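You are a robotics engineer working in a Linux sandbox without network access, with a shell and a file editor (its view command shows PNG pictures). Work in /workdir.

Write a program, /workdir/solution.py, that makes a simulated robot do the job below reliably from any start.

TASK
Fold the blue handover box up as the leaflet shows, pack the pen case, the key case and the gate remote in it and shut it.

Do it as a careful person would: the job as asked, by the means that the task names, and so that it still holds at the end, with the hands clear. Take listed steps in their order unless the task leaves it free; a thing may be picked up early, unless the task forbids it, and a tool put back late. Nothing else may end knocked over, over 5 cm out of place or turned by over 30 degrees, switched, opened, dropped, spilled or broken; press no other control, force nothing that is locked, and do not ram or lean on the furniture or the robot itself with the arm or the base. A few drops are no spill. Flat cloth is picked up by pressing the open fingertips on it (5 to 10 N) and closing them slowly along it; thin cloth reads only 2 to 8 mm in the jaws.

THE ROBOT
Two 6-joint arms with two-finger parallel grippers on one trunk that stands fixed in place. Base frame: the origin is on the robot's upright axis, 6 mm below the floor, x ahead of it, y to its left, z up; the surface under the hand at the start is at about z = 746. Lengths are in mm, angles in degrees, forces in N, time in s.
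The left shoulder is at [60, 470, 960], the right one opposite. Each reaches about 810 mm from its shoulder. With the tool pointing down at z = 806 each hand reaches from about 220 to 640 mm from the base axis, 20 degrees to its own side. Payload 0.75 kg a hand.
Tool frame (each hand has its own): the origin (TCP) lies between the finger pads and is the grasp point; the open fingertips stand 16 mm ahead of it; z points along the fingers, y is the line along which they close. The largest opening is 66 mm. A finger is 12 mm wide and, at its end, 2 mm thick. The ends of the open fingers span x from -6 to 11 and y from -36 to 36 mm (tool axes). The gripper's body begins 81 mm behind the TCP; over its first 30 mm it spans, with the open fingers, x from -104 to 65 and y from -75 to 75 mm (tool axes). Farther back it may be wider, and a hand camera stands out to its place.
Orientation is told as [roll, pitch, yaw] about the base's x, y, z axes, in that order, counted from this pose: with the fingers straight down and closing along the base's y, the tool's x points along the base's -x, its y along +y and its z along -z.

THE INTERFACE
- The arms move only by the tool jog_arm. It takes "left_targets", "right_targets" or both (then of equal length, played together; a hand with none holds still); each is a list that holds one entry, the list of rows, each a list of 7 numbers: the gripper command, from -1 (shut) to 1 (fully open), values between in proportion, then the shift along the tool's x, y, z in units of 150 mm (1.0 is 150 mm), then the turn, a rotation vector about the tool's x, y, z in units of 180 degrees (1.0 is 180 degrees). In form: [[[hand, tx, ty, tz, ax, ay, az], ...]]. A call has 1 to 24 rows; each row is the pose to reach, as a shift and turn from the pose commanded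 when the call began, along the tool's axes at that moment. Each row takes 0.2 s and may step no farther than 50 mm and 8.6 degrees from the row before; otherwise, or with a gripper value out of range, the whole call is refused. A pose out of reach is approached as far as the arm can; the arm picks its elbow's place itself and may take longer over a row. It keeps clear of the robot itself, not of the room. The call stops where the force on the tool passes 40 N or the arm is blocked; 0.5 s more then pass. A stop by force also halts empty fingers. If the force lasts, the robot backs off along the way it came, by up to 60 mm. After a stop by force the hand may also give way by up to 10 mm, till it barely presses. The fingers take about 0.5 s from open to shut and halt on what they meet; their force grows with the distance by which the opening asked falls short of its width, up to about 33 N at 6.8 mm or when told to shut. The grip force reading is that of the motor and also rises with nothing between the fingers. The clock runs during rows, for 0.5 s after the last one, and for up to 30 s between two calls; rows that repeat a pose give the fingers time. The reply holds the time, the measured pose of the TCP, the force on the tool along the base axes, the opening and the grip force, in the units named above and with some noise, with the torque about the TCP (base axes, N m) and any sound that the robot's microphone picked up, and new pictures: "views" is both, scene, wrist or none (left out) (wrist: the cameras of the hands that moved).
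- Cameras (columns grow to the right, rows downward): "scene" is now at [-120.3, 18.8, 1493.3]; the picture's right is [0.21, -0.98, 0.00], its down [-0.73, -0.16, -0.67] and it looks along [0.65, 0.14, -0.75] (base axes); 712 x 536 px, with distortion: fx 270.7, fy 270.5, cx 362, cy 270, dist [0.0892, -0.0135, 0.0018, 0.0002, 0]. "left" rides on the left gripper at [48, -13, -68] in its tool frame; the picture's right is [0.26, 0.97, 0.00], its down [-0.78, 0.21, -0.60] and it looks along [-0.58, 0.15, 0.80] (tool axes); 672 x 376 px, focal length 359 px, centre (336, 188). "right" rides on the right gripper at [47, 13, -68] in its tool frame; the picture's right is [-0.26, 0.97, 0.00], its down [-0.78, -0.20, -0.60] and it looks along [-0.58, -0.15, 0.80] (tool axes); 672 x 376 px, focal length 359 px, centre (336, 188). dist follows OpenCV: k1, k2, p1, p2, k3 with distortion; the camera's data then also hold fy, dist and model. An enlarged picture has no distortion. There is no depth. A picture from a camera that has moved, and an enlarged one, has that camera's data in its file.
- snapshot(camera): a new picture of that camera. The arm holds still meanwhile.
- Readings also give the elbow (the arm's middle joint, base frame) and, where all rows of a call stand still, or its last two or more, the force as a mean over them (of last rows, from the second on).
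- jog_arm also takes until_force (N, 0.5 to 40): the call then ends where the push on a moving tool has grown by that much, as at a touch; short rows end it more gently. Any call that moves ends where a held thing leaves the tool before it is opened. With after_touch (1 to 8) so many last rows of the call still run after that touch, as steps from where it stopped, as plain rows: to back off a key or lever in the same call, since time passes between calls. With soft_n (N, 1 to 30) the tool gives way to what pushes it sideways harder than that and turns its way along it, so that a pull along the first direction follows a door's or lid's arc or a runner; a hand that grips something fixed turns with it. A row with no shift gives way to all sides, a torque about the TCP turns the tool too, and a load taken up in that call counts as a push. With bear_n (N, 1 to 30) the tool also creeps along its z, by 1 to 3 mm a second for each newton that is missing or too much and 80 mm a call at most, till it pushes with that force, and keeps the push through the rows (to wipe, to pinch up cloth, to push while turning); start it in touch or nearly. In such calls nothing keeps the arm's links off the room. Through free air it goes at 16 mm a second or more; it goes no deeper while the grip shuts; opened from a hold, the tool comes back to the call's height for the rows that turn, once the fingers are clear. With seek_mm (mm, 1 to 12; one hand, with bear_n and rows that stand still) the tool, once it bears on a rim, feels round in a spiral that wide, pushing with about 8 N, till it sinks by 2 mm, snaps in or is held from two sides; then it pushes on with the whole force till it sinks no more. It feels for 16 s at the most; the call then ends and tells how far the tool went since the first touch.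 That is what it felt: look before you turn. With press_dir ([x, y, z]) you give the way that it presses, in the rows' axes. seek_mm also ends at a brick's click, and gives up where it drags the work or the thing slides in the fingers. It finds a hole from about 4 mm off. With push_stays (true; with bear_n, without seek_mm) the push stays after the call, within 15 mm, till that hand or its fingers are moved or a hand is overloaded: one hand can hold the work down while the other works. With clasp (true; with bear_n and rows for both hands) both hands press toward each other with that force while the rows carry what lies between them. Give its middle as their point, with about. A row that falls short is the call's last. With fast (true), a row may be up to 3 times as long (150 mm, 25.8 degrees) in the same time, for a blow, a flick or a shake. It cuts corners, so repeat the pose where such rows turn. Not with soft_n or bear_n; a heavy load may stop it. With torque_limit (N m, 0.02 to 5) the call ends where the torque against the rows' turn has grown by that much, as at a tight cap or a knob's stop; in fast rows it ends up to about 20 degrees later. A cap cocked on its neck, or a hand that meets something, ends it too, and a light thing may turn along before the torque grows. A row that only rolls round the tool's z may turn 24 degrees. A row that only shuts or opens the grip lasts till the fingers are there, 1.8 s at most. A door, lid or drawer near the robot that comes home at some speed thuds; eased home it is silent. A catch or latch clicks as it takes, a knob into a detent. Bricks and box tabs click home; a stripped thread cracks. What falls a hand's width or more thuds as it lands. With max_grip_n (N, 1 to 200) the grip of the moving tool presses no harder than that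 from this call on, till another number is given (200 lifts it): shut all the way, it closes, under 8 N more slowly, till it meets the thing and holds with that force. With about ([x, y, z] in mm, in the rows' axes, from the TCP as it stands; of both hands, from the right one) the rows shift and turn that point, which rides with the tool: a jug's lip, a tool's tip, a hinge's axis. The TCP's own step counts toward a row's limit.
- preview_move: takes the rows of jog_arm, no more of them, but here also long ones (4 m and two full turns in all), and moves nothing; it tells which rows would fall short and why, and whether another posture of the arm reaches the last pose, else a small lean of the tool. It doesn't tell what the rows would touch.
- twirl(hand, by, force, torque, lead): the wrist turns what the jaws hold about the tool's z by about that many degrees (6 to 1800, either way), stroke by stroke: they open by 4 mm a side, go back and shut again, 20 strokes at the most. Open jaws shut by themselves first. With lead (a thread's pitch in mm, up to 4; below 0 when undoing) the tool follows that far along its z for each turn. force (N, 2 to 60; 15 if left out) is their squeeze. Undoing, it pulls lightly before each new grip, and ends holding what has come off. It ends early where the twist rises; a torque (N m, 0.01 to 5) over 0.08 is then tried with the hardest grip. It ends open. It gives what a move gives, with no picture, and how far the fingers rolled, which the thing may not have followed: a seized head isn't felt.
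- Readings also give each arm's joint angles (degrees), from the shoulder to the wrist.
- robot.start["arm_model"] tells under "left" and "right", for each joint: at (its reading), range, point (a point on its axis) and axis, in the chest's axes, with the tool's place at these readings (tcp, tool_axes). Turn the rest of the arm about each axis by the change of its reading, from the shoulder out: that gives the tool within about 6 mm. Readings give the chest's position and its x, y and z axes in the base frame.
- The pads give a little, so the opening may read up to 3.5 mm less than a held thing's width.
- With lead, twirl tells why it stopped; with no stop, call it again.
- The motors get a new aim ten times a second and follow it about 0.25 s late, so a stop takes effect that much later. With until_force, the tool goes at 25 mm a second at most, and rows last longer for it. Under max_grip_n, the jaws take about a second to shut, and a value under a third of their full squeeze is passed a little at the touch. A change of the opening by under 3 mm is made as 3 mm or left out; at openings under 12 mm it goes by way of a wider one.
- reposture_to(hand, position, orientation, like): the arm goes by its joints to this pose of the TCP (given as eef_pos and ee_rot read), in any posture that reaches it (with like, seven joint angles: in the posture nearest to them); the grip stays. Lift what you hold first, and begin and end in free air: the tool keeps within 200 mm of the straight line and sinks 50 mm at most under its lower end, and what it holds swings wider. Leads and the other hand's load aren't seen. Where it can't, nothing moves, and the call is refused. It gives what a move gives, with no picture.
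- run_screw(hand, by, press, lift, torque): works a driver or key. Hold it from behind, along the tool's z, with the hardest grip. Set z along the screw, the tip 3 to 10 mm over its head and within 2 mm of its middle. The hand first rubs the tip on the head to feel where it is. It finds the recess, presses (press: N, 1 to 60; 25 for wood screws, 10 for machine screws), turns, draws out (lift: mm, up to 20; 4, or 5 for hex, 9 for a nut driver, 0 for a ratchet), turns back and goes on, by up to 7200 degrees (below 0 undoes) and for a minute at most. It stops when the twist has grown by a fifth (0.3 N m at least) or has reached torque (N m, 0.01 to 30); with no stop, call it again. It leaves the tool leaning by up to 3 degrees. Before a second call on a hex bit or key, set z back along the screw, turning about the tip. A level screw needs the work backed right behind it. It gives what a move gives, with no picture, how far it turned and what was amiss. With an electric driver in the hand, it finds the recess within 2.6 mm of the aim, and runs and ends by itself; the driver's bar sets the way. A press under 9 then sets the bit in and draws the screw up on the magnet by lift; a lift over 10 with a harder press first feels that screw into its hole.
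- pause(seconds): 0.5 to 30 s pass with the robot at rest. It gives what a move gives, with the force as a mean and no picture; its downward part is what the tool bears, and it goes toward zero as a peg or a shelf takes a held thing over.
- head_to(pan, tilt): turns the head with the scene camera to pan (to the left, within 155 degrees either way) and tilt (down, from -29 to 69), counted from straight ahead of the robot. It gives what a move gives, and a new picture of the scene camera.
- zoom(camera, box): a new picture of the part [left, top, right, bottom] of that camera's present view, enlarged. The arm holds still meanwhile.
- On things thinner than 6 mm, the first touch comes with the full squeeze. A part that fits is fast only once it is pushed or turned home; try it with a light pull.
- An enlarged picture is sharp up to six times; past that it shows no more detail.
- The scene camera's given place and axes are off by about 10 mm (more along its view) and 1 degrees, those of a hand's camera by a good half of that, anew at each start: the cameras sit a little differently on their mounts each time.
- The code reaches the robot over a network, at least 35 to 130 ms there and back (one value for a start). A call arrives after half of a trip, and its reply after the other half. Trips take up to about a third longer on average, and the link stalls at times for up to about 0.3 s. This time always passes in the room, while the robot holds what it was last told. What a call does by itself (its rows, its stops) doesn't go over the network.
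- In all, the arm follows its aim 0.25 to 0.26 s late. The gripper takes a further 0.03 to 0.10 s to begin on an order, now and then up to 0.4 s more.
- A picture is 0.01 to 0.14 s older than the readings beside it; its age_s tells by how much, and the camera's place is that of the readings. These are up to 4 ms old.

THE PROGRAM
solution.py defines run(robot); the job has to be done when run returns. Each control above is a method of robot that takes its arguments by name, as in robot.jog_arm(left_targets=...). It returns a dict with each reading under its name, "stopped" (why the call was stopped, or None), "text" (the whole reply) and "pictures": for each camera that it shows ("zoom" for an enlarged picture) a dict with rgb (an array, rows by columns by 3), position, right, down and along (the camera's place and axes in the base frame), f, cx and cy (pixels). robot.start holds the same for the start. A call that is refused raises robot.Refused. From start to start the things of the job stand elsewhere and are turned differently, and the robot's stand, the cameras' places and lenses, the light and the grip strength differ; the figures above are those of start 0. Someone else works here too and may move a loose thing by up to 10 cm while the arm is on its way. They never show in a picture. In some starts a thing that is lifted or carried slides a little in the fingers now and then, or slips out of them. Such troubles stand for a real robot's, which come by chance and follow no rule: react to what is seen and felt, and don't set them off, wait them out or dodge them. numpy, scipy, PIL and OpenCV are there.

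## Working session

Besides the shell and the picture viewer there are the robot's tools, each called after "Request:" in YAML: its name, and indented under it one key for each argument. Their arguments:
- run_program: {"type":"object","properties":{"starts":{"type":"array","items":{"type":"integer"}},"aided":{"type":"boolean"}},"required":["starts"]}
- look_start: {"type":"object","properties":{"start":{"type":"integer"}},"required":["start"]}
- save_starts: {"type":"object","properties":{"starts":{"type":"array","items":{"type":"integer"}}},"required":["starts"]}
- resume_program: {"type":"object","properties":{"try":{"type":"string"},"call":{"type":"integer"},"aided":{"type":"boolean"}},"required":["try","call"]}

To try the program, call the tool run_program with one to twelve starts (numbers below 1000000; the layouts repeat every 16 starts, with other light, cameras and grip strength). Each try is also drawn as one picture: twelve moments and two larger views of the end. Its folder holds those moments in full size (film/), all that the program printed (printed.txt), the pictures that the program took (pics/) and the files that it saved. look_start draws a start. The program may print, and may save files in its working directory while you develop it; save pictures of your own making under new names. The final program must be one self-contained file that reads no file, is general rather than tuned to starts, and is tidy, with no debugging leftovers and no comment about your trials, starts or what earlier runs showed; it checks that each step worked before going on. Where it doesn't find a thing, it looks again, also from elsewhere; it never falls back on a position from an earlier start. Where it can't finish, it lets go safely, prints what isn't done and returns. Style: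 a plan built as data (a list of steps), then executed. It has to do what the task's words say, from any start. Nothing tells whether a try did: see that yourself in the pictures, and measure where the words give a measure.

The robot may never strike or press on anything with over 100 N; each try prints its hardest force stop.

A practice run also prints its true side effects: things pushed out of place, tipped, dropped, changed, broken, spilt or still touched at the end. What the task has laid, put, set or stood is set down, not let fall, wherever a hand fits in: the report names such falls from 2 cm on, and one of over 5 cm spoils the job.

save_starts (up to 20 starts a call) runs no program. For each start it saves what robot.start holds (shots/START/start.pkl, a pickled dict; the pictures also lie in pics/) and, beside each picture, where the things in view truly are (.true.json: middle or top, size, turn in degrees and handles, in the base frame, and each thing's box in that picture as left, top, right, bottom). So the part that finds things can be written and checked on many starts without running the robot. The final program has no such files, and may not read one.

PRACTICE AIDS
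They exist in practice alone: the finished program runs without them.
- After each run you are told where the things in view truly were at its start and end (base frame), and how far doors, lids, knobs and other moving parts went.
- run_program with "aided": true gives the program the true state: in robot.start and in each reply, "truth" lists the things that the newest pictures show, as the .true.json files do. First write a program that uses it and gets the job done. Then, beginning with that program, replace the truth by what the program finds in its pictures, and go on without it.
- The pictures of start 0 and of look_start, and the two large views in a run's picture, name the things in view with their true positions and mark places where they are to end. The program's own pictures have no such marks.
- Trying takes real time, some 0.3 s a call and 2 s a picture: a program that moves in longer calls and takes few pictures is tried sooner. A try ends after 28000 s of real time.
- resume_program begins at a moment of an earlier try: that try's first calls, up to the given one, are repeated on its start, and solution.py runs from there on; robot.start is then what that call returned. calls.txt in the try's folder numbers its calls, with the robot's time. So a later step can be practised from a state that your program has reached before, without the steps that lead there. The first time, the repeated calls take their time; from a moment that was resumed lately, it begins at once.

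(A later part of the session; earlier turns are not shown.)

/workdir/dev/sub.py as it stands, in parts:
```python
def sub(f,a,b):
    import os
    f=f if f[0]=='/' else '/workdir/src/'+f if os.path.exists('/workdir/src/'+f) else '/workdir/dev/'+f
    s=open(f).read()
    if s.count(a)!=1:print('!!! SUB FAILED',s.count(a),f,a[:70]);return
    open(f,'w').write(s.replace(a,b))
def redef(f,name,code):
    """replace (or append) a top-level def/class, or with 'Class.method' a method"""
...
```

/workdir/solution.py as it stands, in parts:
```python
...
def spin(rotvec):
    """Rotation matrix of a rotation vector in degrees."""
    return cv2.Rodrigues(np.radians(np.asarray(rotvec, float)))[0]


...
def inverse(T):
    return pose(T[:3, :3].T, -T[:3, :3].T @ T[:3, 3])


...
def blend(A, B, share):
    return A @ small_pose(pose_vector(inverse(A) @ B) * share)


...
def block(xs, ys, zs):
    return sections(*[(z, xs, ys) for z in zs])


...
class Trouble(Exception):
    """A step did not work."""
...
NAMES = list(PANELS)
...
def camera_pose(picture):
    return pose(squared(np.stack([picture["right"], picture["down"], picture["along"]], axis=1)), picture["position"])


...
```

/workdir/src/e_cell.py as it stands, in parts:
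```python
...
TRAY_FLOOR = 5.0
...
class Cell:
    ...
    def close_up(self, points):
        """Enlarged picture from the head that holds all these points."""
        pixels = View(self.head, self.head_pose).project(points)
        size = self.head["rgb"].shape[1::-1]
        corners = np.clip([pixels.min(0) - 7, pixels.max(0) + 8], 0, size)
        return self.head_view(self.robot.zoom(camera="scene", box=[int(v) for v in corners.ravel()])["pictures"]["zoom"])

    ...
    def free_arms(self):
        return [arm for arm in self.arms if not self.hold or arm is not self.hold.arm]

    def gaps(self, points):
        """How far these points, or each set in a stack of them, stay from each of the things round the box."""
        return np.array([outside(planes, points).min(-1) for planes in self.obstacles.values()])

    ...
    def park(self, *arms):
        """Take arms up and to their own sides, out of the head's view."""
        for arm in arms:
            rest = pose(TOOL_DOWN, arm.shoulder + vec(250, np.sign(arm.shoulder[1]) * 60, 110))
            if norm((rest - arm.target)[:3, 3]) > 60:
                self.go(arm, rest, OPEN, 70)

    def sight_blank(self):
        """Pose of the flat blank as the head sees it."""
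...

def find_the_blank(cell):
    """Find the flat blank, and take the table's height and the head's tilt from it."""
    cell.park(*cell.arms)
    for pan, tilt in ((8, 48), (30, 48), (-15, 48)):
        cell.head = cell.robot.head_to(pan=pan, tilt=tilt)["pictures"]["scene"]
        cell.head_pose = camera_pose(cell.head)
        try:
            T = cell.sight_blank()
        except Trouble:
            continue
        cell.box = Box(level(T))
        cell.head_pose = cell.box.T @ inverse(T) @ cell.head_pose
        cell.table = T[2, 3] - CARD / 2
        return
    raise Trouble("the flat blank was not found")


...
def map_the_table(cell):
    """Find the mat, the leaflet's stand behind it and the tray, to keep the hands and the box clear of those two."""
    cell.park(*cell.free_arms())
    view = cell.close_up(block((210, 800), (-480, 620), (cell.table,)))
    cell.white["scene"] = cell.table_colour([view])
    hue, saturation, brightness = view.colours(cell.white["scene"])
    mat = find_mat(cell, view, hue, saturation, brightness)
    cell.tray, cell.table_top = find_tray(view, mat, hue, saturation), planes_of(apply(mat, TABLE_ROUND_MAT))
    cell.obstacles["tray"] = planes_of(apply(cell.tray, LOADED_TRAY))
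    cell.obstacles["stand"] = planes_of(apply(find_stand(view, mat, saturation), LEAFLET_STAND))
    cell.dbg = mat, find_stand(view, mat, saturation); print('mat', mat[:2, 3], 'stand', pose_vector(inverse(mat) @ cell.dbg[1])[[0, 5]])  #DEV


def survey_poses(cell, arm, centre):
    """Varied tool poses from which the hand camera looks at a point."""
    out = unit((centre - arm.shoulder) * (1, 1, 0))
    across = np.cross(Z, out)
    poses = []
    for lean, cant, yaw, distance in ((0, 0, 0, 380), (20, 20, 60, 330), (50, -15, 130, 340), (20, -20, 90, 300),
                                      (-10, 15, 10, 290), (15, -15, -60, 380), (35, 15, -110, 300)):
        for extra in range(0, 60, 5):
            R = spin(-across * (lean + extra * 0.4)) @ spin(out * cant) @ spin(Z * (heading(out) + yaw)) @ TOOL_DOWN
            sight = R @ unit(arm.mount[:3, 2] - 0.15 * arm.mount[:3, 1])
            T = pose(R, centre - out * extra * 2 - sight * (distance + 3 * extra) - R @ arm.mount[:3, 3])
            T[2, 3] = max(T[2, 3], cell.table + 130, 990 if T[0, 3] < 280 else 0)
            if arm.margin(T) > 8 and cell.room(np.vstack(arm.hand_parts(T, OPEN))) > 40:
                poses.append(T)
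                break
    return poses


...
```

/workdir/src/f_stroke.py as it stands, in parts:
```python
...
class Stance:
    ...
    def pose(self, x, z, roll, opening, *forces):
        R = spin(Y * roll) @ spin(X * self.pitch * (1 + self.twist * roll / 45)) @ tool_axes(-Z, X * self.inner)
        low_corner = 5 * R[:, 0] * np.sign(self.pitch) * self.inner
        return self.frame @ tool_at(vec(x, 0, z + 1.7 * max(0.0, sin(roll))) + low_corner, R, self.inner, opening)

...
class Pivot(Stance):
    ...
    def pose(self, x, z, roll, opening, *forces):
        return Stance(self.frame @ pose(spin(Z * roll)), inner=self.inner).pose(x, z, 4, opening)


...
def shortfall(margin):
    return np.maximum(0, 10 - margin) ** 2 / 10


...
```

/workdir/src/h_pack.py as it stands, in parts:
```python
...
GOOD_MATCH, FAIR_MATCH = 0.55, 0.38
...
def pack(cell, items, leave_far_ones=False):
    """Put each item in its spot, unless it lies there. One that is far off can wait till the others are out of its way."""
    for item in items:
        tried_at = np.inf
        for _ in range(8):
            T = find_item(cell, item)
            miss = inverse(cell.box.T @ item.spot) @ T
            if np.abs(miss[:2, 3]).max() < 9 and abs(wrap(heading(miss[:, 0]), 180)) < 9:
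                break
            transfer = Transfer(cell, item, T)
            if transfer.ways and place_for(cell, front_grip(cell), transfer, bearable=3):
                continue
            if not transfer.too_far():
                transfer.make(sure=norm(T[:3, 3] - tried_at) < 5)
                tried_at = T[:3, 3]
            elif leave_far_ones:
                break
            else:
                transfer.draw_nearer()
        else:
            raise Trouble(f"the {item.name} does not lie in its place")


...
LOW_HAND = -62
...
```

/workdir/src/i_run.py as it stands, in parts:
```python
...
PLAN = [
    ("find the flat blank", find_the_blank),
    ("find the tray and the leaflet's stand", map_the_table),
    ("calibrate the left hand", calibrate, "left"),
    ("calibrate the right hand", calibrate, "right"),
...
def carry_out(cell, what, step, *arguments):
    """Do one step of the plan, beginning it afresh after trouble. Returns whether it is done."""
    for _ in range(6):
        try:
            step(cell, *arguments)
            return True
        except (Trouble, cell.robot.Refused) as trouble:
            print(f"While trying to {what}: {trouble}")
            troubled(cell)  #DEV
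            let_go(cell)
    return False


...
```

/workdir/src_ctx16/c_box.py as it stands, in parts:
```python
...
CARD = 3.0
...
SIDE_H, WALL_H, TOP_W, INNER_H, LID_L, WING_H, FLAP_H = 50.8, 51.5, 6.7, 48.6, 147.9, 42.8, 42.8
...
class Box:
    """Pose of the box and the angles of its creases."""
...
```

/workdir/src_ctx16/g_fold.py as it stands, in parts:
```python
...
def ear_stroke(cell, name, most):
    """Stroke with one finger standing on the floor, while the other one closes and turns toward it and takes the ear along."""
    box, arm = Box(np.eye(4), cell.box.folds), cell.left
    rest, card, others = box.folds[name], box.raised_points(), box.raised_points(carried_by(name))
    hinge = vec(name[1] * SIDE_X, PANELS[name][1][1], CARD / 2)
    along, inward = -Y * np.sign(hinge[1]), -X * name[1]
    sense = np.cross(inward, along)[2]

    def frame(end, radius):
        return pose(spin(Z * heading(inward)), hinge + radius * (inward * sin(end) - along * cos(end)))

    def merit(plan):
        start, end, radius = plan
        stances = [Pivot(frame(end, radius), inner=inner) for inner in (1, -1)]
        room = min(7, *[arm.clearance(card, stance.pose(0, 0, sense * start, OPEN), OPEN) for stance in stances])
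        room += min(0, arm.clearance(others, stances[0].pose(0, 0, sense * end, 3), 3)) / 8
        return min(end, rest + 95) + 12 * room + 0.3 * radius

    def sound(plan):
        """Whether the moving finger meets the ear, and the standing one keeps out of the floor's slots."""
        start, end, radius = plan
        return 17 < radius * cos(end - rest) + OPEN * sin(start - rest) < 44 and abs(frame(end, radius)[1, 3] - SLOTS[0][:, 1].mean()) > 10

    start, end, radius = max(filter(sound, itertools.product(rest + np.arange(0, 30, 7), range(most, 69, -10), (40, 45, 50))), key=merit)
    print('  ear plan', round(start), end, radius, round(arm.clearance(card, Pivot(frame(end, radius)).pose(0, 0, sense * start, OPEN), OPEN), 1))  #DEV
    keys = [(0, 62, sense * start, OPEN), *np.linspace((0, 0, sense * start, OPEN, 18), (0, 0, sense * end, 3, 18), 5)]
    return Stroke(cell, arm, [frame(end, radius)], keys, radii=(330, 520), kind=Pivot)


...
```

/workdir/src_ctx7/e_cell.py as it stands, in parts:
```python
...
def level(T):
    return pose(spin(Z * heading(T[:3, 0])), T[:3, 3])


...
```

```bash
cd /workdir; sed -n 1,50p src/c_box.py; sed -n 176,460p src/g_fold.py | grep -v '#DEV'
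```

```text
# ---------------------------------------------------------------- the box
# Box frame: origin in the middle of the floor panel, y toward the lid, z up.

CARD = 3.0
SIDE_X, WALL_Y, EAR_Y, WING_X = 94.0, 79.0, 75.5, 89.7
SIDE_H, WALL_H, TOP_W, INNER_H, LID_L, WING_H, FLAP_H = 50.8, 51.5, 6.7, 48.6, 147.9, 42.8, 42.8


def mirrored(half):
    return half + [(-x, y) for x, y in reversed(half)]


def blank_panels():
    """name: (parent, a point on the crease, the crease's axis, outline), all on the flat blank."""
    panels = {
        "floor": (None, None, None, mirrored([(94, -79), (94, 79)])),
        "front": ("floor", (0, -79), -X, mirrored([(95.7, -130.5), (95.7, -79)])),
        "top": ("front", (0, -130.5), -X, mirrored([(90.8, -137.2), (91, -130.5)])),
        "inner": ("top", (0, -137.2), -X, mirrored([(33.8, -185.8), (36.2, -188.8), (67.3, -188.8),
                                                    (69.4, -185.8), (88.2, -185.8), (90.8, -137.2)])),
        "back": ("floor", (0, 79), X, mirrored([(94.3, 79), (94.3, 130.5)])),
        "lid": ("back", (0, 130.5), X, mirrored([(90, 130.5), (90, 278.4)])),
        "flap": ("lid", (0, 278.4), X, mirrored([(84.9, 278.4), (73.2, 321.2)])),
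    }
    for s in (-1, 1):
        def outline(*points):
            return [(s * x, y) for x, y in points][::s]

        panels["side", s] = ("floor", (s * SIDE_X, 0), -s * Y, outline((94, -75.7), (144.8, -75.7), (144.8, 75.7), (94, 75.7)))
        panels["front ear", s] = (("side", s), (0, -EAR_Y), -X,
                                  outline((97, -75.5), (97, -135.5), (133, -135.5), (142.9, -115.3), (142.9, -75.5)))
        panels["back ear", s] = (("side", s), (0, EAR_Y), X,
                                 outline((142.9, 75.5), (142.9, 114.2), (133, 134), (97, 134), (97, 75.5)))
        panels["wing", s] = ("lid", (s * WING_X, 0), -s * Y,
                             outline((90, 136.6), (98, 138.4), (106.2, 143.8), (114.5, 152.6), (122.9, 165.1),
                                     (132.5, 183.3), (132.5, 254.9), (90, 271.6)))
    return panels


PANELS = blank_panels()
NAMES = list(PANELS)
OUTLINES = [np.array(p[3], np.float32) for p in PANELS.values()]
SLOTS = [np.array([(s * 33.5, -74.9), (s * 33.5, -70.3), (s * 70, -70.3), (s * 70, -74.9)][::s], np.float32) for s in (-1, 1)]


def panel_map():
    """Which panel lies at each half millimetre of the flat blank (-1 for none)."""
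    chart = np.full((1200, 800), -1, np.int32)
        sweep_ear(stroke)
    raise Trouble("the ear does not stay in")


def straighten_side(cell, s):
    cell.look({("side", s): (60, 99)})
    place_for(cell, left_hold(cell), side_grip(cell, s))
    Hold(side_grip(cell, s)).release()
    cell.look({("side", s): (60, 99)})


def beneath(angle, reach):
    """Key with the lower finger of the open, leaning hand under a panel that stands at this angle."""
    return -reach * cos(angle) + OPEN * cos(45), max(6, reach * sin(angle)) + OPEN * sin(45), -45, OPEN


def sweep_up(cell, arm, name, along, length, end, grip, lift):
    """One hand lifts the box, so that the other gets a finger under this panel and can swing it up."""
    reach = length - 22
    keys = [beneath(0, length + 13), beneath(0, reach + 4), beneath(1000 / reach, reach)]
    keys += [beneath(angle, reach) for angle in range(20, end + 1, 10)]
    stroke = Stroke(cell, arm, [cell.box.crease(name, along)], keys, (0, 10, -10, 20, -20))
    hold = hold_for(cell, grip, stroke)
    stance = stroke.begin()
    hold.lift(*lift)
    arm.follow(stance.path(*keys[:3]))
    hold.press(-8 * Z)
    arm.follow(stance.path(*keys[2:], spacing=length / 38))
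    arm.hold(8)
    arm.follow(stance.path(*keys[:4:-1], beneath(35, length + 22), spacing=length / 25))
    hold.press(0 * Z)


def raise_front(cell):
    for _ in range(4):
        if cell.angle("front", -3, 75) > 22:
            return
        sweep_up(cell, cell.right, "front", -55, 110, 70, left_hold(cell), (30, 0))
    raise Trouble("the front wall does not stay up")


def tucking(angle, roll, press):
    """Key with one finger outside the front wall and the other on the inner wall, which is bent down by this angle."""
    x, z = vec(3, 53) + 39 * vec(cos(angle), -sin(angle)) + CARD / 2 * vec(sin(angle), cos(angle))
    return x, z, roll, (x + 3) / cos(roll), press, 0


# The jaws bend the two creases of the wall's top, each in turn, against the floor.
BENDING = [(-62, 50, -45, 35), (-52, 33, -45, 18), *[(-55, 26, -38, 0)] * 4, *[(-58, 9, -22, 0)] * 4, (-48, 26, -30, 20),
           *[(-42, 22, -35, 14)] * 3, *[(-44, 18, -35, 0)] * 4, (-47, 6, -18, 0, 3), (-47, 1, -5, 0, 6), (-47, 1, 16, 0, 7, 3),
           (-47, 1, 22, 0, 8, 11)]
UNBENDING = [(-47, 1, 16, 0, 7), (-45, 3, -15, 8), (-42, 20, -20, 22), (-50, 80, -25, 36), (-95, 85, -35, 10)]
# One finger pushes the front wall upright, while the other takes the inner wall over and down.
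ROLLING = [(-90, 46, -35, 10, 0, 0), (-66, 46, -35, 20, 0, 0), (-50, 56, -35, 40, 1, 2.5), (-32, 62, -38, 55, 2, 3),
           (-6, 63, -42, 62, 3, 3.5), (5, 64, -43, 42, 2, 4), (20, 70, -43, 46, 1, 4), (29, 70, -42, 50, 1, 4),
           (35, 69, -42, 54, 2, 4), (39, 52, -28, 50, 10, 1), tucking(20, -20, 10), tucking(35, -15, 9),
           tucking(55, -8, 7), tucking(75, -3, 5), tucking(88, 0, 4)]
# An inner wall that hangs over already must not be pressed before the front wall stands.
ROLLING_AGAIN = [ROLLING[4], ROLLING[6], (35, 66, -42, 48, 2, 4), (39, 45, -28, 45, 5, 3)] + ROLLING[10:]
FRONT_CREASES = {"front": (0, 99), "top": (30, 60), "inner": (-60, 135)}
LOCKED = dict.fromkeys([*FRONT_CREASES, *itertools.product(("side", "front ear"), (-1, 1))], 90)


def anchor_for(cell, stroke):
    """Place the box for a stroke of the right hand, and hold its floor down with the left."""
    if cell.hold and not cell.hold.opening:
        if stroke.strains(cell.box.T[None]).min() < 1.5:
            return
        cell.hold.release()
        cell.look()
    anchor = floor_press(cell, -30)
    place_for(cell, left_hold(cell), anchor, stroke)
    Hold(anchor).press(-26 * Z - 5 * cell.box.T[:3, 1])
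    cell.look()


def bend_top(cell):
    arm = cell.right
    for _ in range(3):
        cell.look(FRONT_CREASES)
        if cell.box.folds["top"] + cell.box.folds["inner"] > 35:
            return
        entry = (*astride(cell.box.folds["front"], 118, 45)[:2], -45, 45)
        frames = [cell.box.crease("front", along) for along in (-10, -40, -60)]
        stroke = Stroke(cell, arm, frames, [entry] + BENDING, (-25, -15, -33), twists=(0, 0.6))
        anchor_for(cell, stroke)
        stance = stroke.begin()
        arm.follow(stance.path(*stroke.keys, spacing=2.5), max_grip_n=200)
        arm.hold(9)
        arm.follow(stance.path(BENDING[-1], *UNBENDING, spacing=4))
    raise Trouble("the wall's top takes no crease")


def roll_over(arm, stance, keys):
    """Follow the keys one by one, and correct the push by how far the fingertip lags or runs ahead."""
    extra = np.zeros(6)
    for last, key in zip(keys, keys[1:]):
        arm.follow(stance.path(last + extra, key + extra, spacing=2.5), max_grip_n=200)
        lag = (key[0] - stance.tip(arm)[0]) / arm.compliance(stance.frame[:3, 0])
        extra[5] = max(-1.5, extra[5] + np.clip(0.8 * lag, -1.5, 1.5))


def work_down(arm, stance):
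    """Squeeze the doubled wall, and rock the jaws down it till they have dragged its tabs into the slots."""
    clamp(arm, 26)
    arm.hold(3)
    rocking = [about(arm.tip(), arm.tool[:3, 1], rock) @ arm.tool for rock in (0, 8, -8, 8, -8, 0)]
    rocking = [T for T in rocking if arm.margin(T) >= min(1, arm.margin(rocking[0]))]
    for count in range(7):
        press = min(20, 8 + 6 * count) if count < 3 or arm.opening < 10 else 10
        arm.follow([Goal(T, 0, -Z * press) for T in rocking])
        if arm.clicks or stance.tip(arm)[2] < 3:
            break
    arm.unload()


def seat_tabs(arm, stance):
    """Get the tabs into their slots, with a fresh grip if need be, and press them home by the wall's top."""
    for count in range(3):
        if count:
            arm.jaws(15, 3)
            arm.move(stance.pose(11, 18, 0, 15))
        work_down(arm, stance)
        if arm.clicks:
            break
    arm.jaws(26, 3)
    arm.move(stance.pose(16.5, 64, 0, 26))
    arm.move(stance.pose(6, 62, 0, 0), 0)
    arm.settle(1)
    arm.follow(stance.path((6, 62, 0, 0), (6, 54, 0, 0), (6, 53.5, 0, 0, 24), spacing=2))
    arm.hold(4)
    arm.unload()
    arm.move(stance.pose(6, 70, 0, 0))


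def front_is_locked(cell):
    """Whether the tabs were heard to click, and the wall is seen to stand by itself."""
    if not cell.right.clicks:
        return False
    cell.park(*cell.free_arms())
    view = cell.box_view({})
    box = track(view, cell.box.folded(LOCKED), {})
    locked = Edges(view, box).agree(110)
    view.hide([apply(box.T, solid) for solid in box.solids()])
    leaning = np.vstack([box.folded({"front": angle, "top": 55, "inner": 30}).points()[::3] for angle in (20, 45, 70)])
    locked &= view.sample((view.card > 0.6) * (1 - view.hidden), view.project(leaning)[None], 0).sum() < 60
    if locked:
        cell.box = box
    return locked


def lock_front(cell):
    """The left hand holds the floor down, while the right rolls the inner wall over the front ears."""
    if front_is_locked(cell):
        return
    cell.look(FRONT_CREASES)
    arm, folds = cell.right, cell.box.folds
    keys = ROLLING_AGAIN if folds["front"] > 35 and folds["top"] + folds["inner"] > 90 else ROLLING
    stroke = Stroke(cell, arm, [cell.box.crease("front", -20)], keys, (-25, -15, -35, -40), (1,), (1, 1.35, 0.65))
    anchor_for(cell, stroke)
    if folds["front"] > 82:
        stance = stroke.stances[stroke.easiest()].moved(cell.box.T)
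        approach(cell, arm, stance.pose(24, 66, 0, 36), 36)
        arm.move(stance.pose(24, 16, 0, 36))
    else:
        stance, arm.clicks = stroke.begin(), 0
        roll_over(arm, stance, keys)
    seat_tabs(arm, stance)
    cell.park(arm)
    cell.hold.release()
    if not front_is_locked(cell):
        raise Trouble("the front wall has not locked")


def raise_back(cell):
    for _ in range(4):
        cell.look({"back": (-3, 75), "lid": (-6, 60)})
        if cell.box.folds["back"] > 30:
            return
        sweep_up(cell, cell.left, "back", 0, 242, 90, front_grip(cell), (26, 3))
    raise Trouble("the back wall does not stay up")


def turning_stroke(cell, name, along, reach, end, pitches, back):
    rest = cell.box.folds[name]
    keys = [astride(rest, reach, 36)] + [astride(angle, reach, 0) for angle in np.linspace(rest, end, 10)]
    return Stroke(cell, cell.left, [cell.box.crease(name, along)], keys, pitches, back=back)


def turn_panel(stroke, reach, sprung):
    """Grip a panel, bend it about its crease, and let go of it at the angle to which it will spring back."""
    arm, stance = stroke.arm, stroke.begin()
    clamp(arm)
    arm.follow(stance.path(*stroke.keys[1:], spacing=5.1), turn=5.5)
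    arm.hold(8)
    arm.follow(stance.path(*[astride(angle, reach, 0) for angle in np.linspace(stroke.keys[-1][2] + 90, sprung, 13)], spacing=6), turn=6)
    arm.jaws(26, 3)
    arm.withdraw(-1.6 * stroke.back[2, 3])


def wing_angle(cell, s):
    cell.look({"back": (21, 66), "flap": (-27, 6), ("wing", s): (-6, 111)})
    return cell.box.folds["wing", s]


def fold_wing(cell, s):
    """Grip a wing by its end and bend it over the lid."""
    for _ in range(4):
        if wing_angle(cell, s) > 70:
            return
        stroke = turning_stroke(cell, ("wing", s), 250, 27, 148, (s * 72, s * 66, s * 77), 60)
        hold_for(cell, front_grip(cell), stroke)
        turn_panel(stroke, 27, 87)
    raise Trouble("the wing does not stay in")


def nipping(angle, slack=0):
    """Key with one pad on the edge of a wing that is bent to this angle, and the other fingertip so far short of the lid."""
    roll = np.interp(angle, (132, 160), (55, 78))
    along, closing = vec(sin(roll), cos(roll)), vec(-cos(roll), sin(roll))
    tip = vec(np.interp(angle, (132, 160), (58, 53)), -CARD)
    opening = (WING_H * vec(-cos(angle), sin(angle)) - (0, CARD / 2) - tip) @ closing
    return np.append(tip - slack * closing - 8 * along - (0, 1.5), (roll, min(OPEN, opening + slack)))


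def nip_wing(cell, s):
    """Squeeze a wing toward the lid, so that it will lean in a little and pass the box's side."""
    name, arm = ("wing", s), cell.left
    for end in (160, 163, 166):
        fold_wing(cell, s)
        # The open hand tips the wing in first, since an upright one would jam between the pads.
        tipping = nipping(115, 11)
        keys = [tipping - (88, 0, 0, 0), tipping] + [nipping(angle) for angle in np.linspace(115, end, 7)]
        stroke = Stroke(cell, arm, [cell.box.crease(name, 237)], keys, s * vec(132, 126, 120, 139), (-s,), back=25)
        hold_for(cell, front_grip(cell), stroke)
        stance = stroke.begin()
        arm.follow(stance.path(*keys[:2], spacing=8))
        arm.follow(stance.path(*keys[1:], spacing=12), max_grip_n=200)
        arm.hold(8)
        arm.follow(stance.path(*keys[::-1], spacing=12))
        arm.withdraw(50)
        cell.hold.release()
        rest = wing_angle(cell, s)
        if rest > 90:
            return
    if rest < 86:
        raise Trouble("the wing leans out")


FLAP_REST = 63.0


def fold_flap(cell):
    """Bend the flap so far that it goes into the box, yet springs against the front wall and holds the lid shut."""
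    end = 108.0
    for count in range(5):
        cell.look({"back": (21, 66), "flap": (-27, 105)})
        rest = cell.box.folds["flap"]
        if rest > FLAP_REST - 7:
            return
        end += min(15, FLAP_REST - rest) * (count > 0 and rest > 30)
        stroke = turning_stroke(cell, "flap", 0, 18, end, (0, 12, -12, 24, -24), 40)
        place_for(cell, front_grip(cell), stroke)
        cell.park(cell.right)
        turn_panel(stroke, 18, FLAP_REST)
    raise Trouble("the flap does not stay in")
```

```bash
cd /workdir; bash dev/ed.sh <<'E'
sub('c_box.py','''SIDE_H, WALL_H, TOP_W, INNER_H, LID_L, WING_H, FLAP_H = 50.8, 51.5, 6.7, 48.6, 147.9, 42.8, 42.8''','''SIDE_H, WALL_H, WING_H = 50.8, 51.5, 42.8''')
redef('e_cell.py','find_the_blank','''
def find_the_blank(cell):
    """Find the flat blank, and take the table's height and the head's tilt from it."""
    T = cell.sight_blank()
    cell.box = Box(level(T))
    cell.head_pose = cell.box.T @ inverse(T) @ cell.head_pose
    cell.table = T[2, 3] - CARD / 2
''')
sub('e_cell.py','''    cell.park(*cell.free_arms())
    view = cell.close_up(block((210, 800)''','''    view = cell.close_up(block((210, 800)''')
sub('e_cell.py','''def survey_poses(''','''def look_round(cell):
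    """Find the things of the job; where one does not show, look again with the head turned elsewhere."""
    cell.park(*cell.arms)
    for pan, tilt in ((8, 48), (-15, 48), (30, 48), (8, 36), (8, 60)):
        cell.head = cell.robot.head_to(pan=pan, tilt=tilt)["pictures"]["scene"]
        cell.head_pose = camera_pose(cell.head)
        try:
            find_the_blank(cell)
            map_the_table(cell)
            return
        except Trouble as trouble:
            print(f"Looking again, since {trouble}")
    raise Trouble("the things of the job were not all found")


def survey_poses(''')
sub('i_run.py','''    ("find the flat blank", find_the_blank),
    ("find the tray and the leaflet's stand", map_the_table),
''','''    ("find the flat blank, the tray and the leaflet's stand", look_round),
''')
sub('g_fold.py','''    start, end, radius = max(filter(sound, itertools.product(rest + np.arange(0, 30, 7), range(most, 69, -10), (40, 45, 50))), key=merit)
''','''    plans = list(filter(sound, itertools.product(rest + np.arange(0, 30, 7), range(most, 69, -10), (40, 45, 50))))
    if not plans:
        raise Trouble("no finger can get behind the ear")
    start, end, radius = max(plans, key=merit)
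''')
sub('i_run.py','''    for _ in range(6):
        try:
            step(''','''    for _ in range(8):
        try:
            step(''')
E
bash dev/final.sh; awk 'length>140{print FILENAME": "FNR": "$0}' solution.py; sed -n '/- shutting/,$p' src/h_pack.py | grep -v '#DEV'
```

```text
once: []
undefined: {'trouble'}
2214 lines; longest 148 ; over 140: 6
solution.py: 871:         box = Box(box.T @ pose(spin(Z * step[2]), (*step[:2], 0)), {name: box.folds[name] + turn for name, turn in zip(NAMES[1:], step[3:])})
solution.py: 902: TRAY_RIM = [block(xs, ys, (TRAY_FLOOR, 10)) for s in (-1, 1) for xs, ys in (((84 * s, 90 * s), (-105, 105)), ((-90, 90), (99 * s, 105 * s)))]
solution.py: 1015:         guesses = [self.box.folded({name: np.quantile(angles, share) for name, angles in loose.items()}) for share in (0.1, 0.3, 0.5) if loose]
solution.py: 1375:     totals = np.array([cost.ravel() + gripping[:, way] + gripping[middle, way] / 2 for way, cost in zip(ways, costs)]) + shortfall(gaps.min(1) - 10)
solution.py: 1929:     for centre, span, enough in ((cell.box.T, 75, GOOD_MATCH), (cell.tray, 100, GOOD_MATCH), (blend(cell.tray, cell.box.T, 0.3), 300, FAIR_MATCH)):
solution.py: 2065: PUSHING = np.array([(x, z, LOW_HAND, 0, 0, push) for x, z, push in ((-40, -8, 0), (-22, -15, 1), (-16, -24, 2), (-9, -30, 3), (-2, -31, 4))])
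# ---------------------------------------------------------------- shutting

def behind_lid(back, lid, reach, roll=-45, opening=0, press=0):
    """Key with a fingertip on the outside of the lid, this far from its hinge, for these angles of back wall and lid."""
    x, z = WALL_H * vec(-cos(back), sin(back)) + astride(back + lid, reach, -CARD)[:2]
    return x, z, roll, opening, press


def spanning(lid, press=3, gap=1):
    """Key with one fingertip on the lid, which stands at this angle, and the other this far behind the back wall."""
    return behind_lid(90, lid, 57, -np.degrees(np.arccos((57 * sin(lid) + 1 + gap) / OPEN)), OPEN, press)


LOW_HAND = -62
# A finger lies flat across the front wall's top; its sharp tip would dig into the card.
STEADYING = [(14, 72, LOW_HAND, 0), (14, 58, LOW_HAND, 0), (14, 52.5, LOW_HAND, 0), (14, 52.5, LOW_HAND, 0, 15)]
# The push that bends the flap straight down, counted from its crease, and the room that it leaves between the hands.
PUSHING = np.array([(x, z, LOW_HAND, 0, 0, push) for x, z, push in ((-40, -8, 0), (-22, -15, 1), (-16, -24, 2), (-9, -30, 3), (-2, -31, 4))])
TUCKED_GAP = 143.0


def tuck_flap(cell, front, rear):
    """Push the flap in against the left hand, and take it down into the box with both hands."""
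    left, right = cell.arms
    x, _, z = rear.tip(left)
    box = cell.box.folded({"back": 90, "lid": np.clip(heading(vec(z - WALL_H, x)), 64, 78)})
    x, _, z = (inverse(front.frame) @ box.T @ box.crease("flap"))[:3, 3]
    keys = PUSHING + (x, z, 0, 0, 0, 0)
    right.move(front.pose(*keys[0]))
    right.settle()
    right.follow(front.path(*keys))
    key = keys[-1]
    for _ in range(5):
        slack = (left.tip(-rear.inner) - right.tip()) @ cell.box.T[:3, 1] - TUCKED_GAP
        if not 2 < abs(slack) < 30:
            break
        key[0] += np.clip(1.5 * slack, -6, 8)
        right.follow(front.path(key, key), pace=3)
    if slack > 8:
        raise Trouble("the flap does not give")
    for lid, key in zip((71, 75, 80), np.linspace(key, (key[0] - 5, 57, *key[2:]), 4)[1:]):
        right.follow(front.path(key, key), pace=3)
        left.follow(rear.path(spanning(lid - 4), spanning(lid), spacing=1.5))
    right.ease(0.5, 0)
    right.withdraw(45)


def swing_lid_shut(cell):
    """The right hand keeps the box from sliding while the left brings the lid over; then it tucks the flap in."""
    left, right = cell.arms
    back, lid = cell.box.folds["back"] - 14, min(60, cell.box.folds["lid"])
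    # A lid that is creased already is pushed near its hinge, or the wings would jam on the back ears.
    reach, over = 124 - 1.6 * max(0, lid), spanning(64, gap=7)
    upright = (90, lid, reach, -45 + lid / 4, OPEN, 0)
    raising = [behind_lid(*key) for key in ((back, lid, 190), *np.linspace((back, lid, reach, -45, 0, 0), upright, 7),
                                            *np.linspace(upright, (90, 64, 57, *over[2:]), 8)[1:])]
    at_lid = Stroke(cell, left, [cell.box.crease("back")], raising + [spanning(67), spanning(90)], (0, 10, -10))
    at_flap = Stroke(cell, right, [cell.box.crease("front")], STEADYING + [(-45, 90, LOW_HAND, 0)], (0, -10, 10, -20, -30))
    place_for(cell, front_grip(cell), at_lid, at_flap)
    front, rear = at_flap.easiest(), at_lid.easiest()
    if back + cell.box.folds["lid"] < 138:
        right.follow(at_flap.begin(front).path(*STEADYING))
        left.follow(at_lid.begin(rear).path(*raising, spacing=5))
        left.settle(2, 2)
        right.unload()
        right.move(shift(Z * 4) @ right.target, pace=2)
        right.withdraw(80)
    else:
        approach(cell, right, cell.box.T @ at_flap.poses[front, -1], 0)
        approach(cell, left, cell.box.T @ at_lid.poses[rear, -3], OPEN)
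    rear = at_lid.stances[rear].moved(cell.box.T)
    left.follow(rear.path(over, spanning(67)))
    tuck_flap(cell, at_flap.stances[front].moved(cell.box.T), rear)
    left.follow(rear.path(spanning(80), spanning(90), spacing=2))
    if rear.tip(left)[2] < 60:
        left.follow(rear.path(spanning(90), spanning(90, 16)))
        left.hold(10)
    left.unload()
    left.withdraw(60)
    cell.park(right, left)


def shut_lid(cell):
    cell.obstacles["tray"] = planes_of(apply(cell.tray, EMPTY_TRAY))
    for _ in range(4):
        cell.look({"back": (21, 99), "lid": (-6, 105)})
        if cell.box.folds["back"] + cell.box.folds["lid"] > 174:
            return
        swing_lid_shut(cell)
        cell.box = cell.box.folded({"back": 88, "lid": 92})
    raise Trouble("the lid does not stay shut")
```

```bash
cd /workdir; bash dev/ed.sh <<'E'
sub('d_vision.py','''        box = Box(box.T @ pose(spin(Z * step[2]), (*step[:2], 0)), {name: box.folds[name] + turn for name, turn in zip(NAMES[1:], step[3:])})
''','''        box = Box(box.T @ pose(spin(Z * step[2]), (*step[:2], 0)),
                  {name: box.folds[name] + turn for name, turn in zip(NAMES[1:], step[3:])})
''')
sub('e_cell.py','''(TRAY_FLOOR, 10)) for s in (-1, 1) for xs, ys''','''(TRAY_FLOOR, 10)) for s in (-1, 1)
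            for xs, ys''')
sub('e_cell.py','''for name, angles in loose.items()}) for share in (0.1, 0.3, 0.5) if loose]''','''for name, angles in loose.items()})
                   for share in (0.1, 0.3, 0.5) if loose]''')
sub('f_stroke.py','''for way, cost in zip(ways, costs)]) + shortfall(gaps.min(1) - 10)''','''for way, cost in zip(ways, costs)])
    totals += shortfall(gaps.min(1) - 10)''')
sub('h_pack.py','''(cell.tray, 100, GOOD_MATCH), (blend(''','''(cell.tray, 100, GOOD_MATCH),
                                 (blend(''')
sub('h_pack.py','''PUSHING = np.array([(x, z, LOW_HAND, 0, 0, push) for x''','''PUSHING = np.array([(x, z, LOW_HAND, 0, 0, push)
                    for x''')
E
bash dev/final.sh; grep -n -i -E 'print\(|open\(|truth|dbg|DEV|trial|earlier|start [0-9]' solution.py | cut -c1-140; rm -rf src_ctx16; cp -r src src_ctx16; cp solution.py final_v1.py
```

```text
once: []
undefined: {'trouble'}
2220 lines; longest 140 ; over 140: 0
1100:            print(f"Looking again, since {trouble}")
2198:                print(f"While letting go: {trouble}")
2208:            print(f"While trying to {what}: {trouble}")
2217:            print("Not done:", "; ".join(what for what, *_ in PLAN[number:]))
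2219:    print("The box is folded, packed and shut.")
```

Request:
run_program:
  starts: [100,102,104,105,106,107,108,109,110,111,114,115]

```text
start 100: the program ran to its end; ended at 1986 s after 868 calls; force stops 0; side effects: none; picture: runs/108_start100/film.png
truly, at the start (base frame, mm): blue handover box middle [433.0, 88.0, 750.0], turned -2.0 degrees; pen case middle [443.0, -246.0, 763.0], turned -86.0 degrees; blue handover box inside top [433.0, 90.0, 751.0], turned -2.0 degrees; key case middle [315.0, -226.0, 763.0], turned -83.0 degrees; gate remote middle [380.0, -268.0, 762.0], turned -95.0 degrees; blue handover box left side middle [313.0, 91.0, 750.0], turned to 0.0 degrees (shut 90.0, open 0.0); blue handover box left front ear middle [310.0, -14.0, 750.0], turned to -0.0 degrees (shut 90.0, open 0.0); blue handover box front wall middle [430.0, -17.0, 750.0], turned to -0.0 degrees (shut 90.0, open 0.0); blue handover box wall top middle [429.0, -46.0, 750.0], turned to -0.0 degrees (shut 90.0, open 0.0); blue handover box inner wall middle [428.0, -74.0, 750.0], turned to -0.0 degrees (shut 90.0, open 0.0); blue handover box left back ear middle [316.0, 195.0, 750.0], turned to 0.0 degrees (shut 90.0, open 0.0); blue handover box back wall middle [436.0, 193.0, 750.0], turned to -0.0 degrees (shut 90.0, open 0.0); handover goods tray middle [380.0, -248.0, 753.0], turned -88.0 degrees; blue handover box right side middle [552.0, 84.0, 750.0], turned to 0.0 degrees (shut 90.0, open 0.0); blue handover box right front ear middle [549.0, -20.0, 750.0], turned to -0.0 degrees (shut 90.0, open 0.0); blue handover box right back ear middle [555.0, 189.0, 750.0], turned to 0.0 degrees (shut 90.0, open 0.0)
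truly, at the end (base frame, mm): blue handover box middle [434.0, 45.0, 750.0], turned 15.0 degrees; pen case middle [429.0, 75.0, 761.0], turned -165.0 degrees; blue handover box inside top [434.0, 47.0, 751.0], turned 15.0 degrees; key case middle [405.0, 12.0, 761.0], turned -166.0 degrees; handover goods tray middle [380.0, -248.0, 753.0], turned -88.0 degrees
truly, parts that move: blue handover box left side turns from 90 (shut) to 0 (open) degrees: 0 at the start, 0 to 144 on the way, 89.7 at the end; blue handover box left front ear turns from 90 (shut) to 0 (open) degrees: -0 at the start, -17.6 to 133.7 on the way, 89.6 at the end; blue handover box front wall turns from 90 (shut) to 0 (open) degrees: -0 at the start, -0.1 to 91.5 on the way, 89.4 at the end; blue handover box wall top turns from 90 (shut) to 0 (open) degrees: -0 at the start, -0 to 93.1 on the way, 89.3 at the end; blue handover box inner wall turns from 90 (shut) to 0 (open) degrees: -0 at the start, -0 to 109.4 on the way, 89.9 at the end; blue handover box left back ear turns from 90 (shut) to 0 (open) degrees: 0 at the start, -17.9 to 146 on the way, 89.5 at the end; blue handover box back wall turns from 90 (shut) to 0 (open) degrees: -0 at the start, -5.2 to 90.5 on the way, 87.7 at the end; blue handover box right side turns from 90 (shut) to 0 (open) degrees: 0 at the start, 0 to 144.3 on the way, 89.7 at the end
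While trying to roll the inner wall over into its slots: the right hand missed the card
The box is folded, packed and shut.

start 102: the program ran to its end; ended at 1894 s after 864 calls; force stops 0; side effects: none; picture: runs/108_start102/film.png
truly, at the start (base frame, mm): blue handover box middle [400.0, 77.0, 735.0], turned 18.0 degrees; pen case middle [425.0, -229.0, 748.0], turned -84.0 degrees; blue handover box inside top [399.0, 78.0, 736.0], turned 18.0 degrees; key case middle [295.0, -212.0, 748.0], turned -81.0 degrees; gate remote middle [362.0, -253.0, 747.0], turned -93.0 degrees; handover goods tray middle [361.0, -233.0, 738.0], turned -86.0 degrees; blue handover box back wall middle [368.0, 177.0, 735.0], turned to -0.0 degrees (shut 90.0, open 0.0); blue handover box right side middle [514.0, 113.0, 735.0], turned to 0.0 degrees (shut 90.0, open 0.0); blue handover box right back ear middle [482.0, 212.0, 735.0], turned to 0.0 degrees (shut 90.0, open 0.0); blue handover box front wall middle [432.0, -23.0, 735.0], turned to -0.0 degrees (shut 90.0, open 0.0); blue handover box left side middle [286.0, 41.0, 735.0], turned to 0.0 degrees (shut 90.0, open 0.0); blue handover box wall top middle [440.0, -51.0, 735.0], turned to -0.0 degrees (shut 90.0, open 0.0); blue handover box left back ear middle [254.0, 140.0, 735.0], turned to 0.0 degrees (shut 90.0, open 0.0); blue handover box right front ear middle [546.0, 13.0, 735.0], turned to -0.0 degrees (shut 90.0, open 0.0); blue handover box lid middle [338.0, 272.0, 735.0], turned to 0.0 degrees (shut 90.0, open 0.0); blue handover box inner wall middle [449.0, -78.0, 735.0], turned to -0.0 degrees (shut 90.0, open 0.0)
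truly, at the end (base frame, mm): blue handover box middle [442.0, 29.0, 735.0], turned 17.0 degrees; blue handover box inside top [441.0, 30.0, 736.0], turned 17.0 degrees; gate remote middle [491.0, 18.0, 745.0], turned -163.0 degrees; handover goods tray middle [361.0, -233.0, 738.0], turned -86.0 degrees
truly, parts that move: blue handover box back wall turns from 90 (shut) to 0 (open) degrees: -0 at the start, -0.8 to 90.5 on the way, 87.7 at the end; blue handover box right side turns from 90 (shut) to 0 (open) degrees: 0 at the start, 0 to 144.8 on the way, 89.7 at the end; blue handover box right back ear turns from 90 (shut) to 0 (open) degrees: 0 at the start, -19.9 to 138.5 on the way, 89.5 at the end; blue handover box front wall turns from 90 (shut) to 0 (open) degrees: -0 at the start, -0.2 to 90.4 on the way, 89.4 at the end; blue handover box left side turns from 90 (shut) to 0 (open) degrees: 0 at the start, 0 to 144.8 on the way, 89.7 at the end; blue handover box wall top turns from 90 (shut) to 0 (open) degrees: -0 at the start, -0 to 97.1 on the way, 88.9 at the end; blue handover box left back ear turns from 90 (shut) to 0 (open) degrees: 0 at the start, -19.7 to 142.1 on the way, 89.5 at the end; blue handover box right front ear turns from 90 (shut) to 0 (open) degrees: -0 at the start, -19.6 to 139.5 on the way, 89.6 at the end
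The box is folded, packed and shut.

start 104: the program ran to its end; ended at 1685 s after 772 calls; force stops 0; side effects: none; picture: runs/108_start104/film.png
truly, at the start (base frame, mm): blue handover box middle [443.0, 264.0, 749.0], turned -169.0 degrees; pen case middle [592.0, -143.0, 762.0], turned -79.0 degrees; blue handover box inside top [443.0, 263.0, 750.0], turned -169.0 degrees; key case middle [461.0, -139.0, 762.0], turned -76.0 degrees; gate remote middle [532.0, -173.0, 761.0], turned -88.0 degrees; blue handover box right side middle [325.0, 242.0, 749.0], turned to 0.0 degrees (shut 90.0, open 0.0); blue handover box right back ear middle [345.0, 139.0, 749.0], turned to 0.0 degrees (shut 90.0, open 0.0); blue handover box back wall middle [463.0, 162.0, 749.0], turned to -0.0 degrees (shut 90.0, open 0.0); blue handover box right lid wing middle [375.0, 40.0, 749.0], turned to 0.0 degrees (shut 90.0, open 0.0); blue handover box right front ear middle [306.0, 345.0, 749.0], turned to -0.0 degrees (shut 90.0, open 0.0); blue handover box lid middle [481.0, 64.0, 749.0], turned to 0.0 degrees (shut 90.0, open 0.0); blue handover box lid flap middle [499.0, -29.0, 749.0], turned to 0.0 degrees (shut 90.0, open 0.0); blue handover box front wall middle [423.0, 367.0, 749.0], turned to -0.0 degrees (shut 90.0, open 0.0); handover goods tray middle [528.0, -153.0, 752.0], turned -81.0 degrees; blue handover box wall top middle [418.0, 396.0, 749.0], turned to -0.0 degrees (shut 90.0, open 0.0); blue handover box left side middle [560.0, 287.0, 749.0], turned to 0.0 degrees (shut 90.0, open 0.0)
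truly, at the end (base frame, mm): blue handover box middle [409.0, 41.0, 749.0], turned 19.0 degrees; blue handover box inside top [408.0, 42.0, 750.0], turned 19.0 degrees; gate remote middle [459.0, 30.0, 759.0], turned -160.0 degrees
truly, parts that move: blue handover box right side turns from 90 (shut) to 0 (open) degrees: 0 at the start, 0 to 144.3 on the way, 89.7 at the end; blue handover box right back ear turns from 90 (shut) to 0 (open) degrees: 0 at the start, -18.5 to 144.1 on the way, 89.5 at the end; blue handover box back wall turns from 90 (shut) to 0 (open) degrees: -0 at the start, -0.7 to 90.5 on the way, 87.7 at the end; blue handover box right lid wing turns from 90 (shut) to 0 (open) degrees: 0 at the start, -1.7 to 161.4 on the way, 95.3 at the end; blue handover box right front ear turns from 90 (shut) to 0 (open) degrees: -0 at the start, -18.2 to 137.4 on the way, 89.6 at the end; blue handover box lid turns from 90 (shut) to 0 (open) degrees: 0 at the start, -2.1 to 94.9 on the way, 94.9 at the end; blue handover box lid flap turns from 90 (shut) to 0 (open) degrees: 0 at the start, -19 to 106.4 on the way, 84.9 at the end; blue handover box front wall turns from 90 (shut) to 0 (open) degrees: -0 at the start, -0.1 to 90.5 on the way, 89.4 at the end
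The box is folded, packed and shut.

start 105: the program ran to its end; ended at 1915 s after 815 calls; force stops 1, the hardest at 40 N; side effects: none; picture: runs/108_start105/film.png
truly, at the start (base frame, mm): blue handover box middle [368.0, 189.0, 733.0], turned 13.0 degrees; pen case middle [431.0, -178.0, 746.0], turned -95.0 degrees; blue handover box inside top [368.0, 190.0, 734.0], turned 13.0 degrees; key case middle [306.0, -138.0, 746.0], turned -92.0 degrees; gate remote middle [365.0, -191.0, 745.0], turned -104.0 degrees; handover goods tray middle [367.0, -171.0, 736.0], turned -97.0 degrees; blue handover box back wall middle [344.0, 291.0, 733.0], turned to -0.0 degrees (shut 90.0, open 0.0); blue handover box left side middle [252.0, 161.0, 733.0], turned to 0.0 degrees (shut 90.0, open 0.0); blue handover box right side middle [484.0, 216.0, 733.0], turned to 0.0 degrees (shut 90.0, open 0.0); blue handover box front wall middle [392.0, 87.0, 733.0], turned to -0.0 degrees (shut 90.0, open 0.0); blue handover box inner wall middle [405.0, 31.0, 733.0], turned to -0.0 degrees (shut 90.0, open 0.0); blue handover box left back ear middle [228.0, 262.0, 733.0], turned to 0.0 degrees (shut 90.0, open 0.0); blue handover box right back ear middle [460.0, 318.0, 733.0], turned to 0.0 degrees (shut 90.0, open 0.0); blue handover box left front ear middle [276.0, 59.0, 733.0], turned to -0.0 degrees (shut 90.0, open 0.0); blue handover box wall top middle [399.0, 59.0, 733.0], turned to -0.0 degrees (shut 90.0, open 0.0); blue handover box lid middle [321.0, 387.0, 733.0], turned to 0.0 degrees (shut 90.0, open 0.0)
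truly, at the end (base frame, mm): blue handover box middle [436.0, 40.0, 733.0], turned 18.0 degrees; pen case middle [432.0, 70.0, 744.0], turned -162.0 degrees; blue handover box inside top [436.0, 42.0, 734.0], turned 18.0 degrees; key case middle [409.0, 5.0, 744.0], turned -162.0 degrees; gate remote middle [488.0, 29.0, 743.0], turned -162.0 degrees
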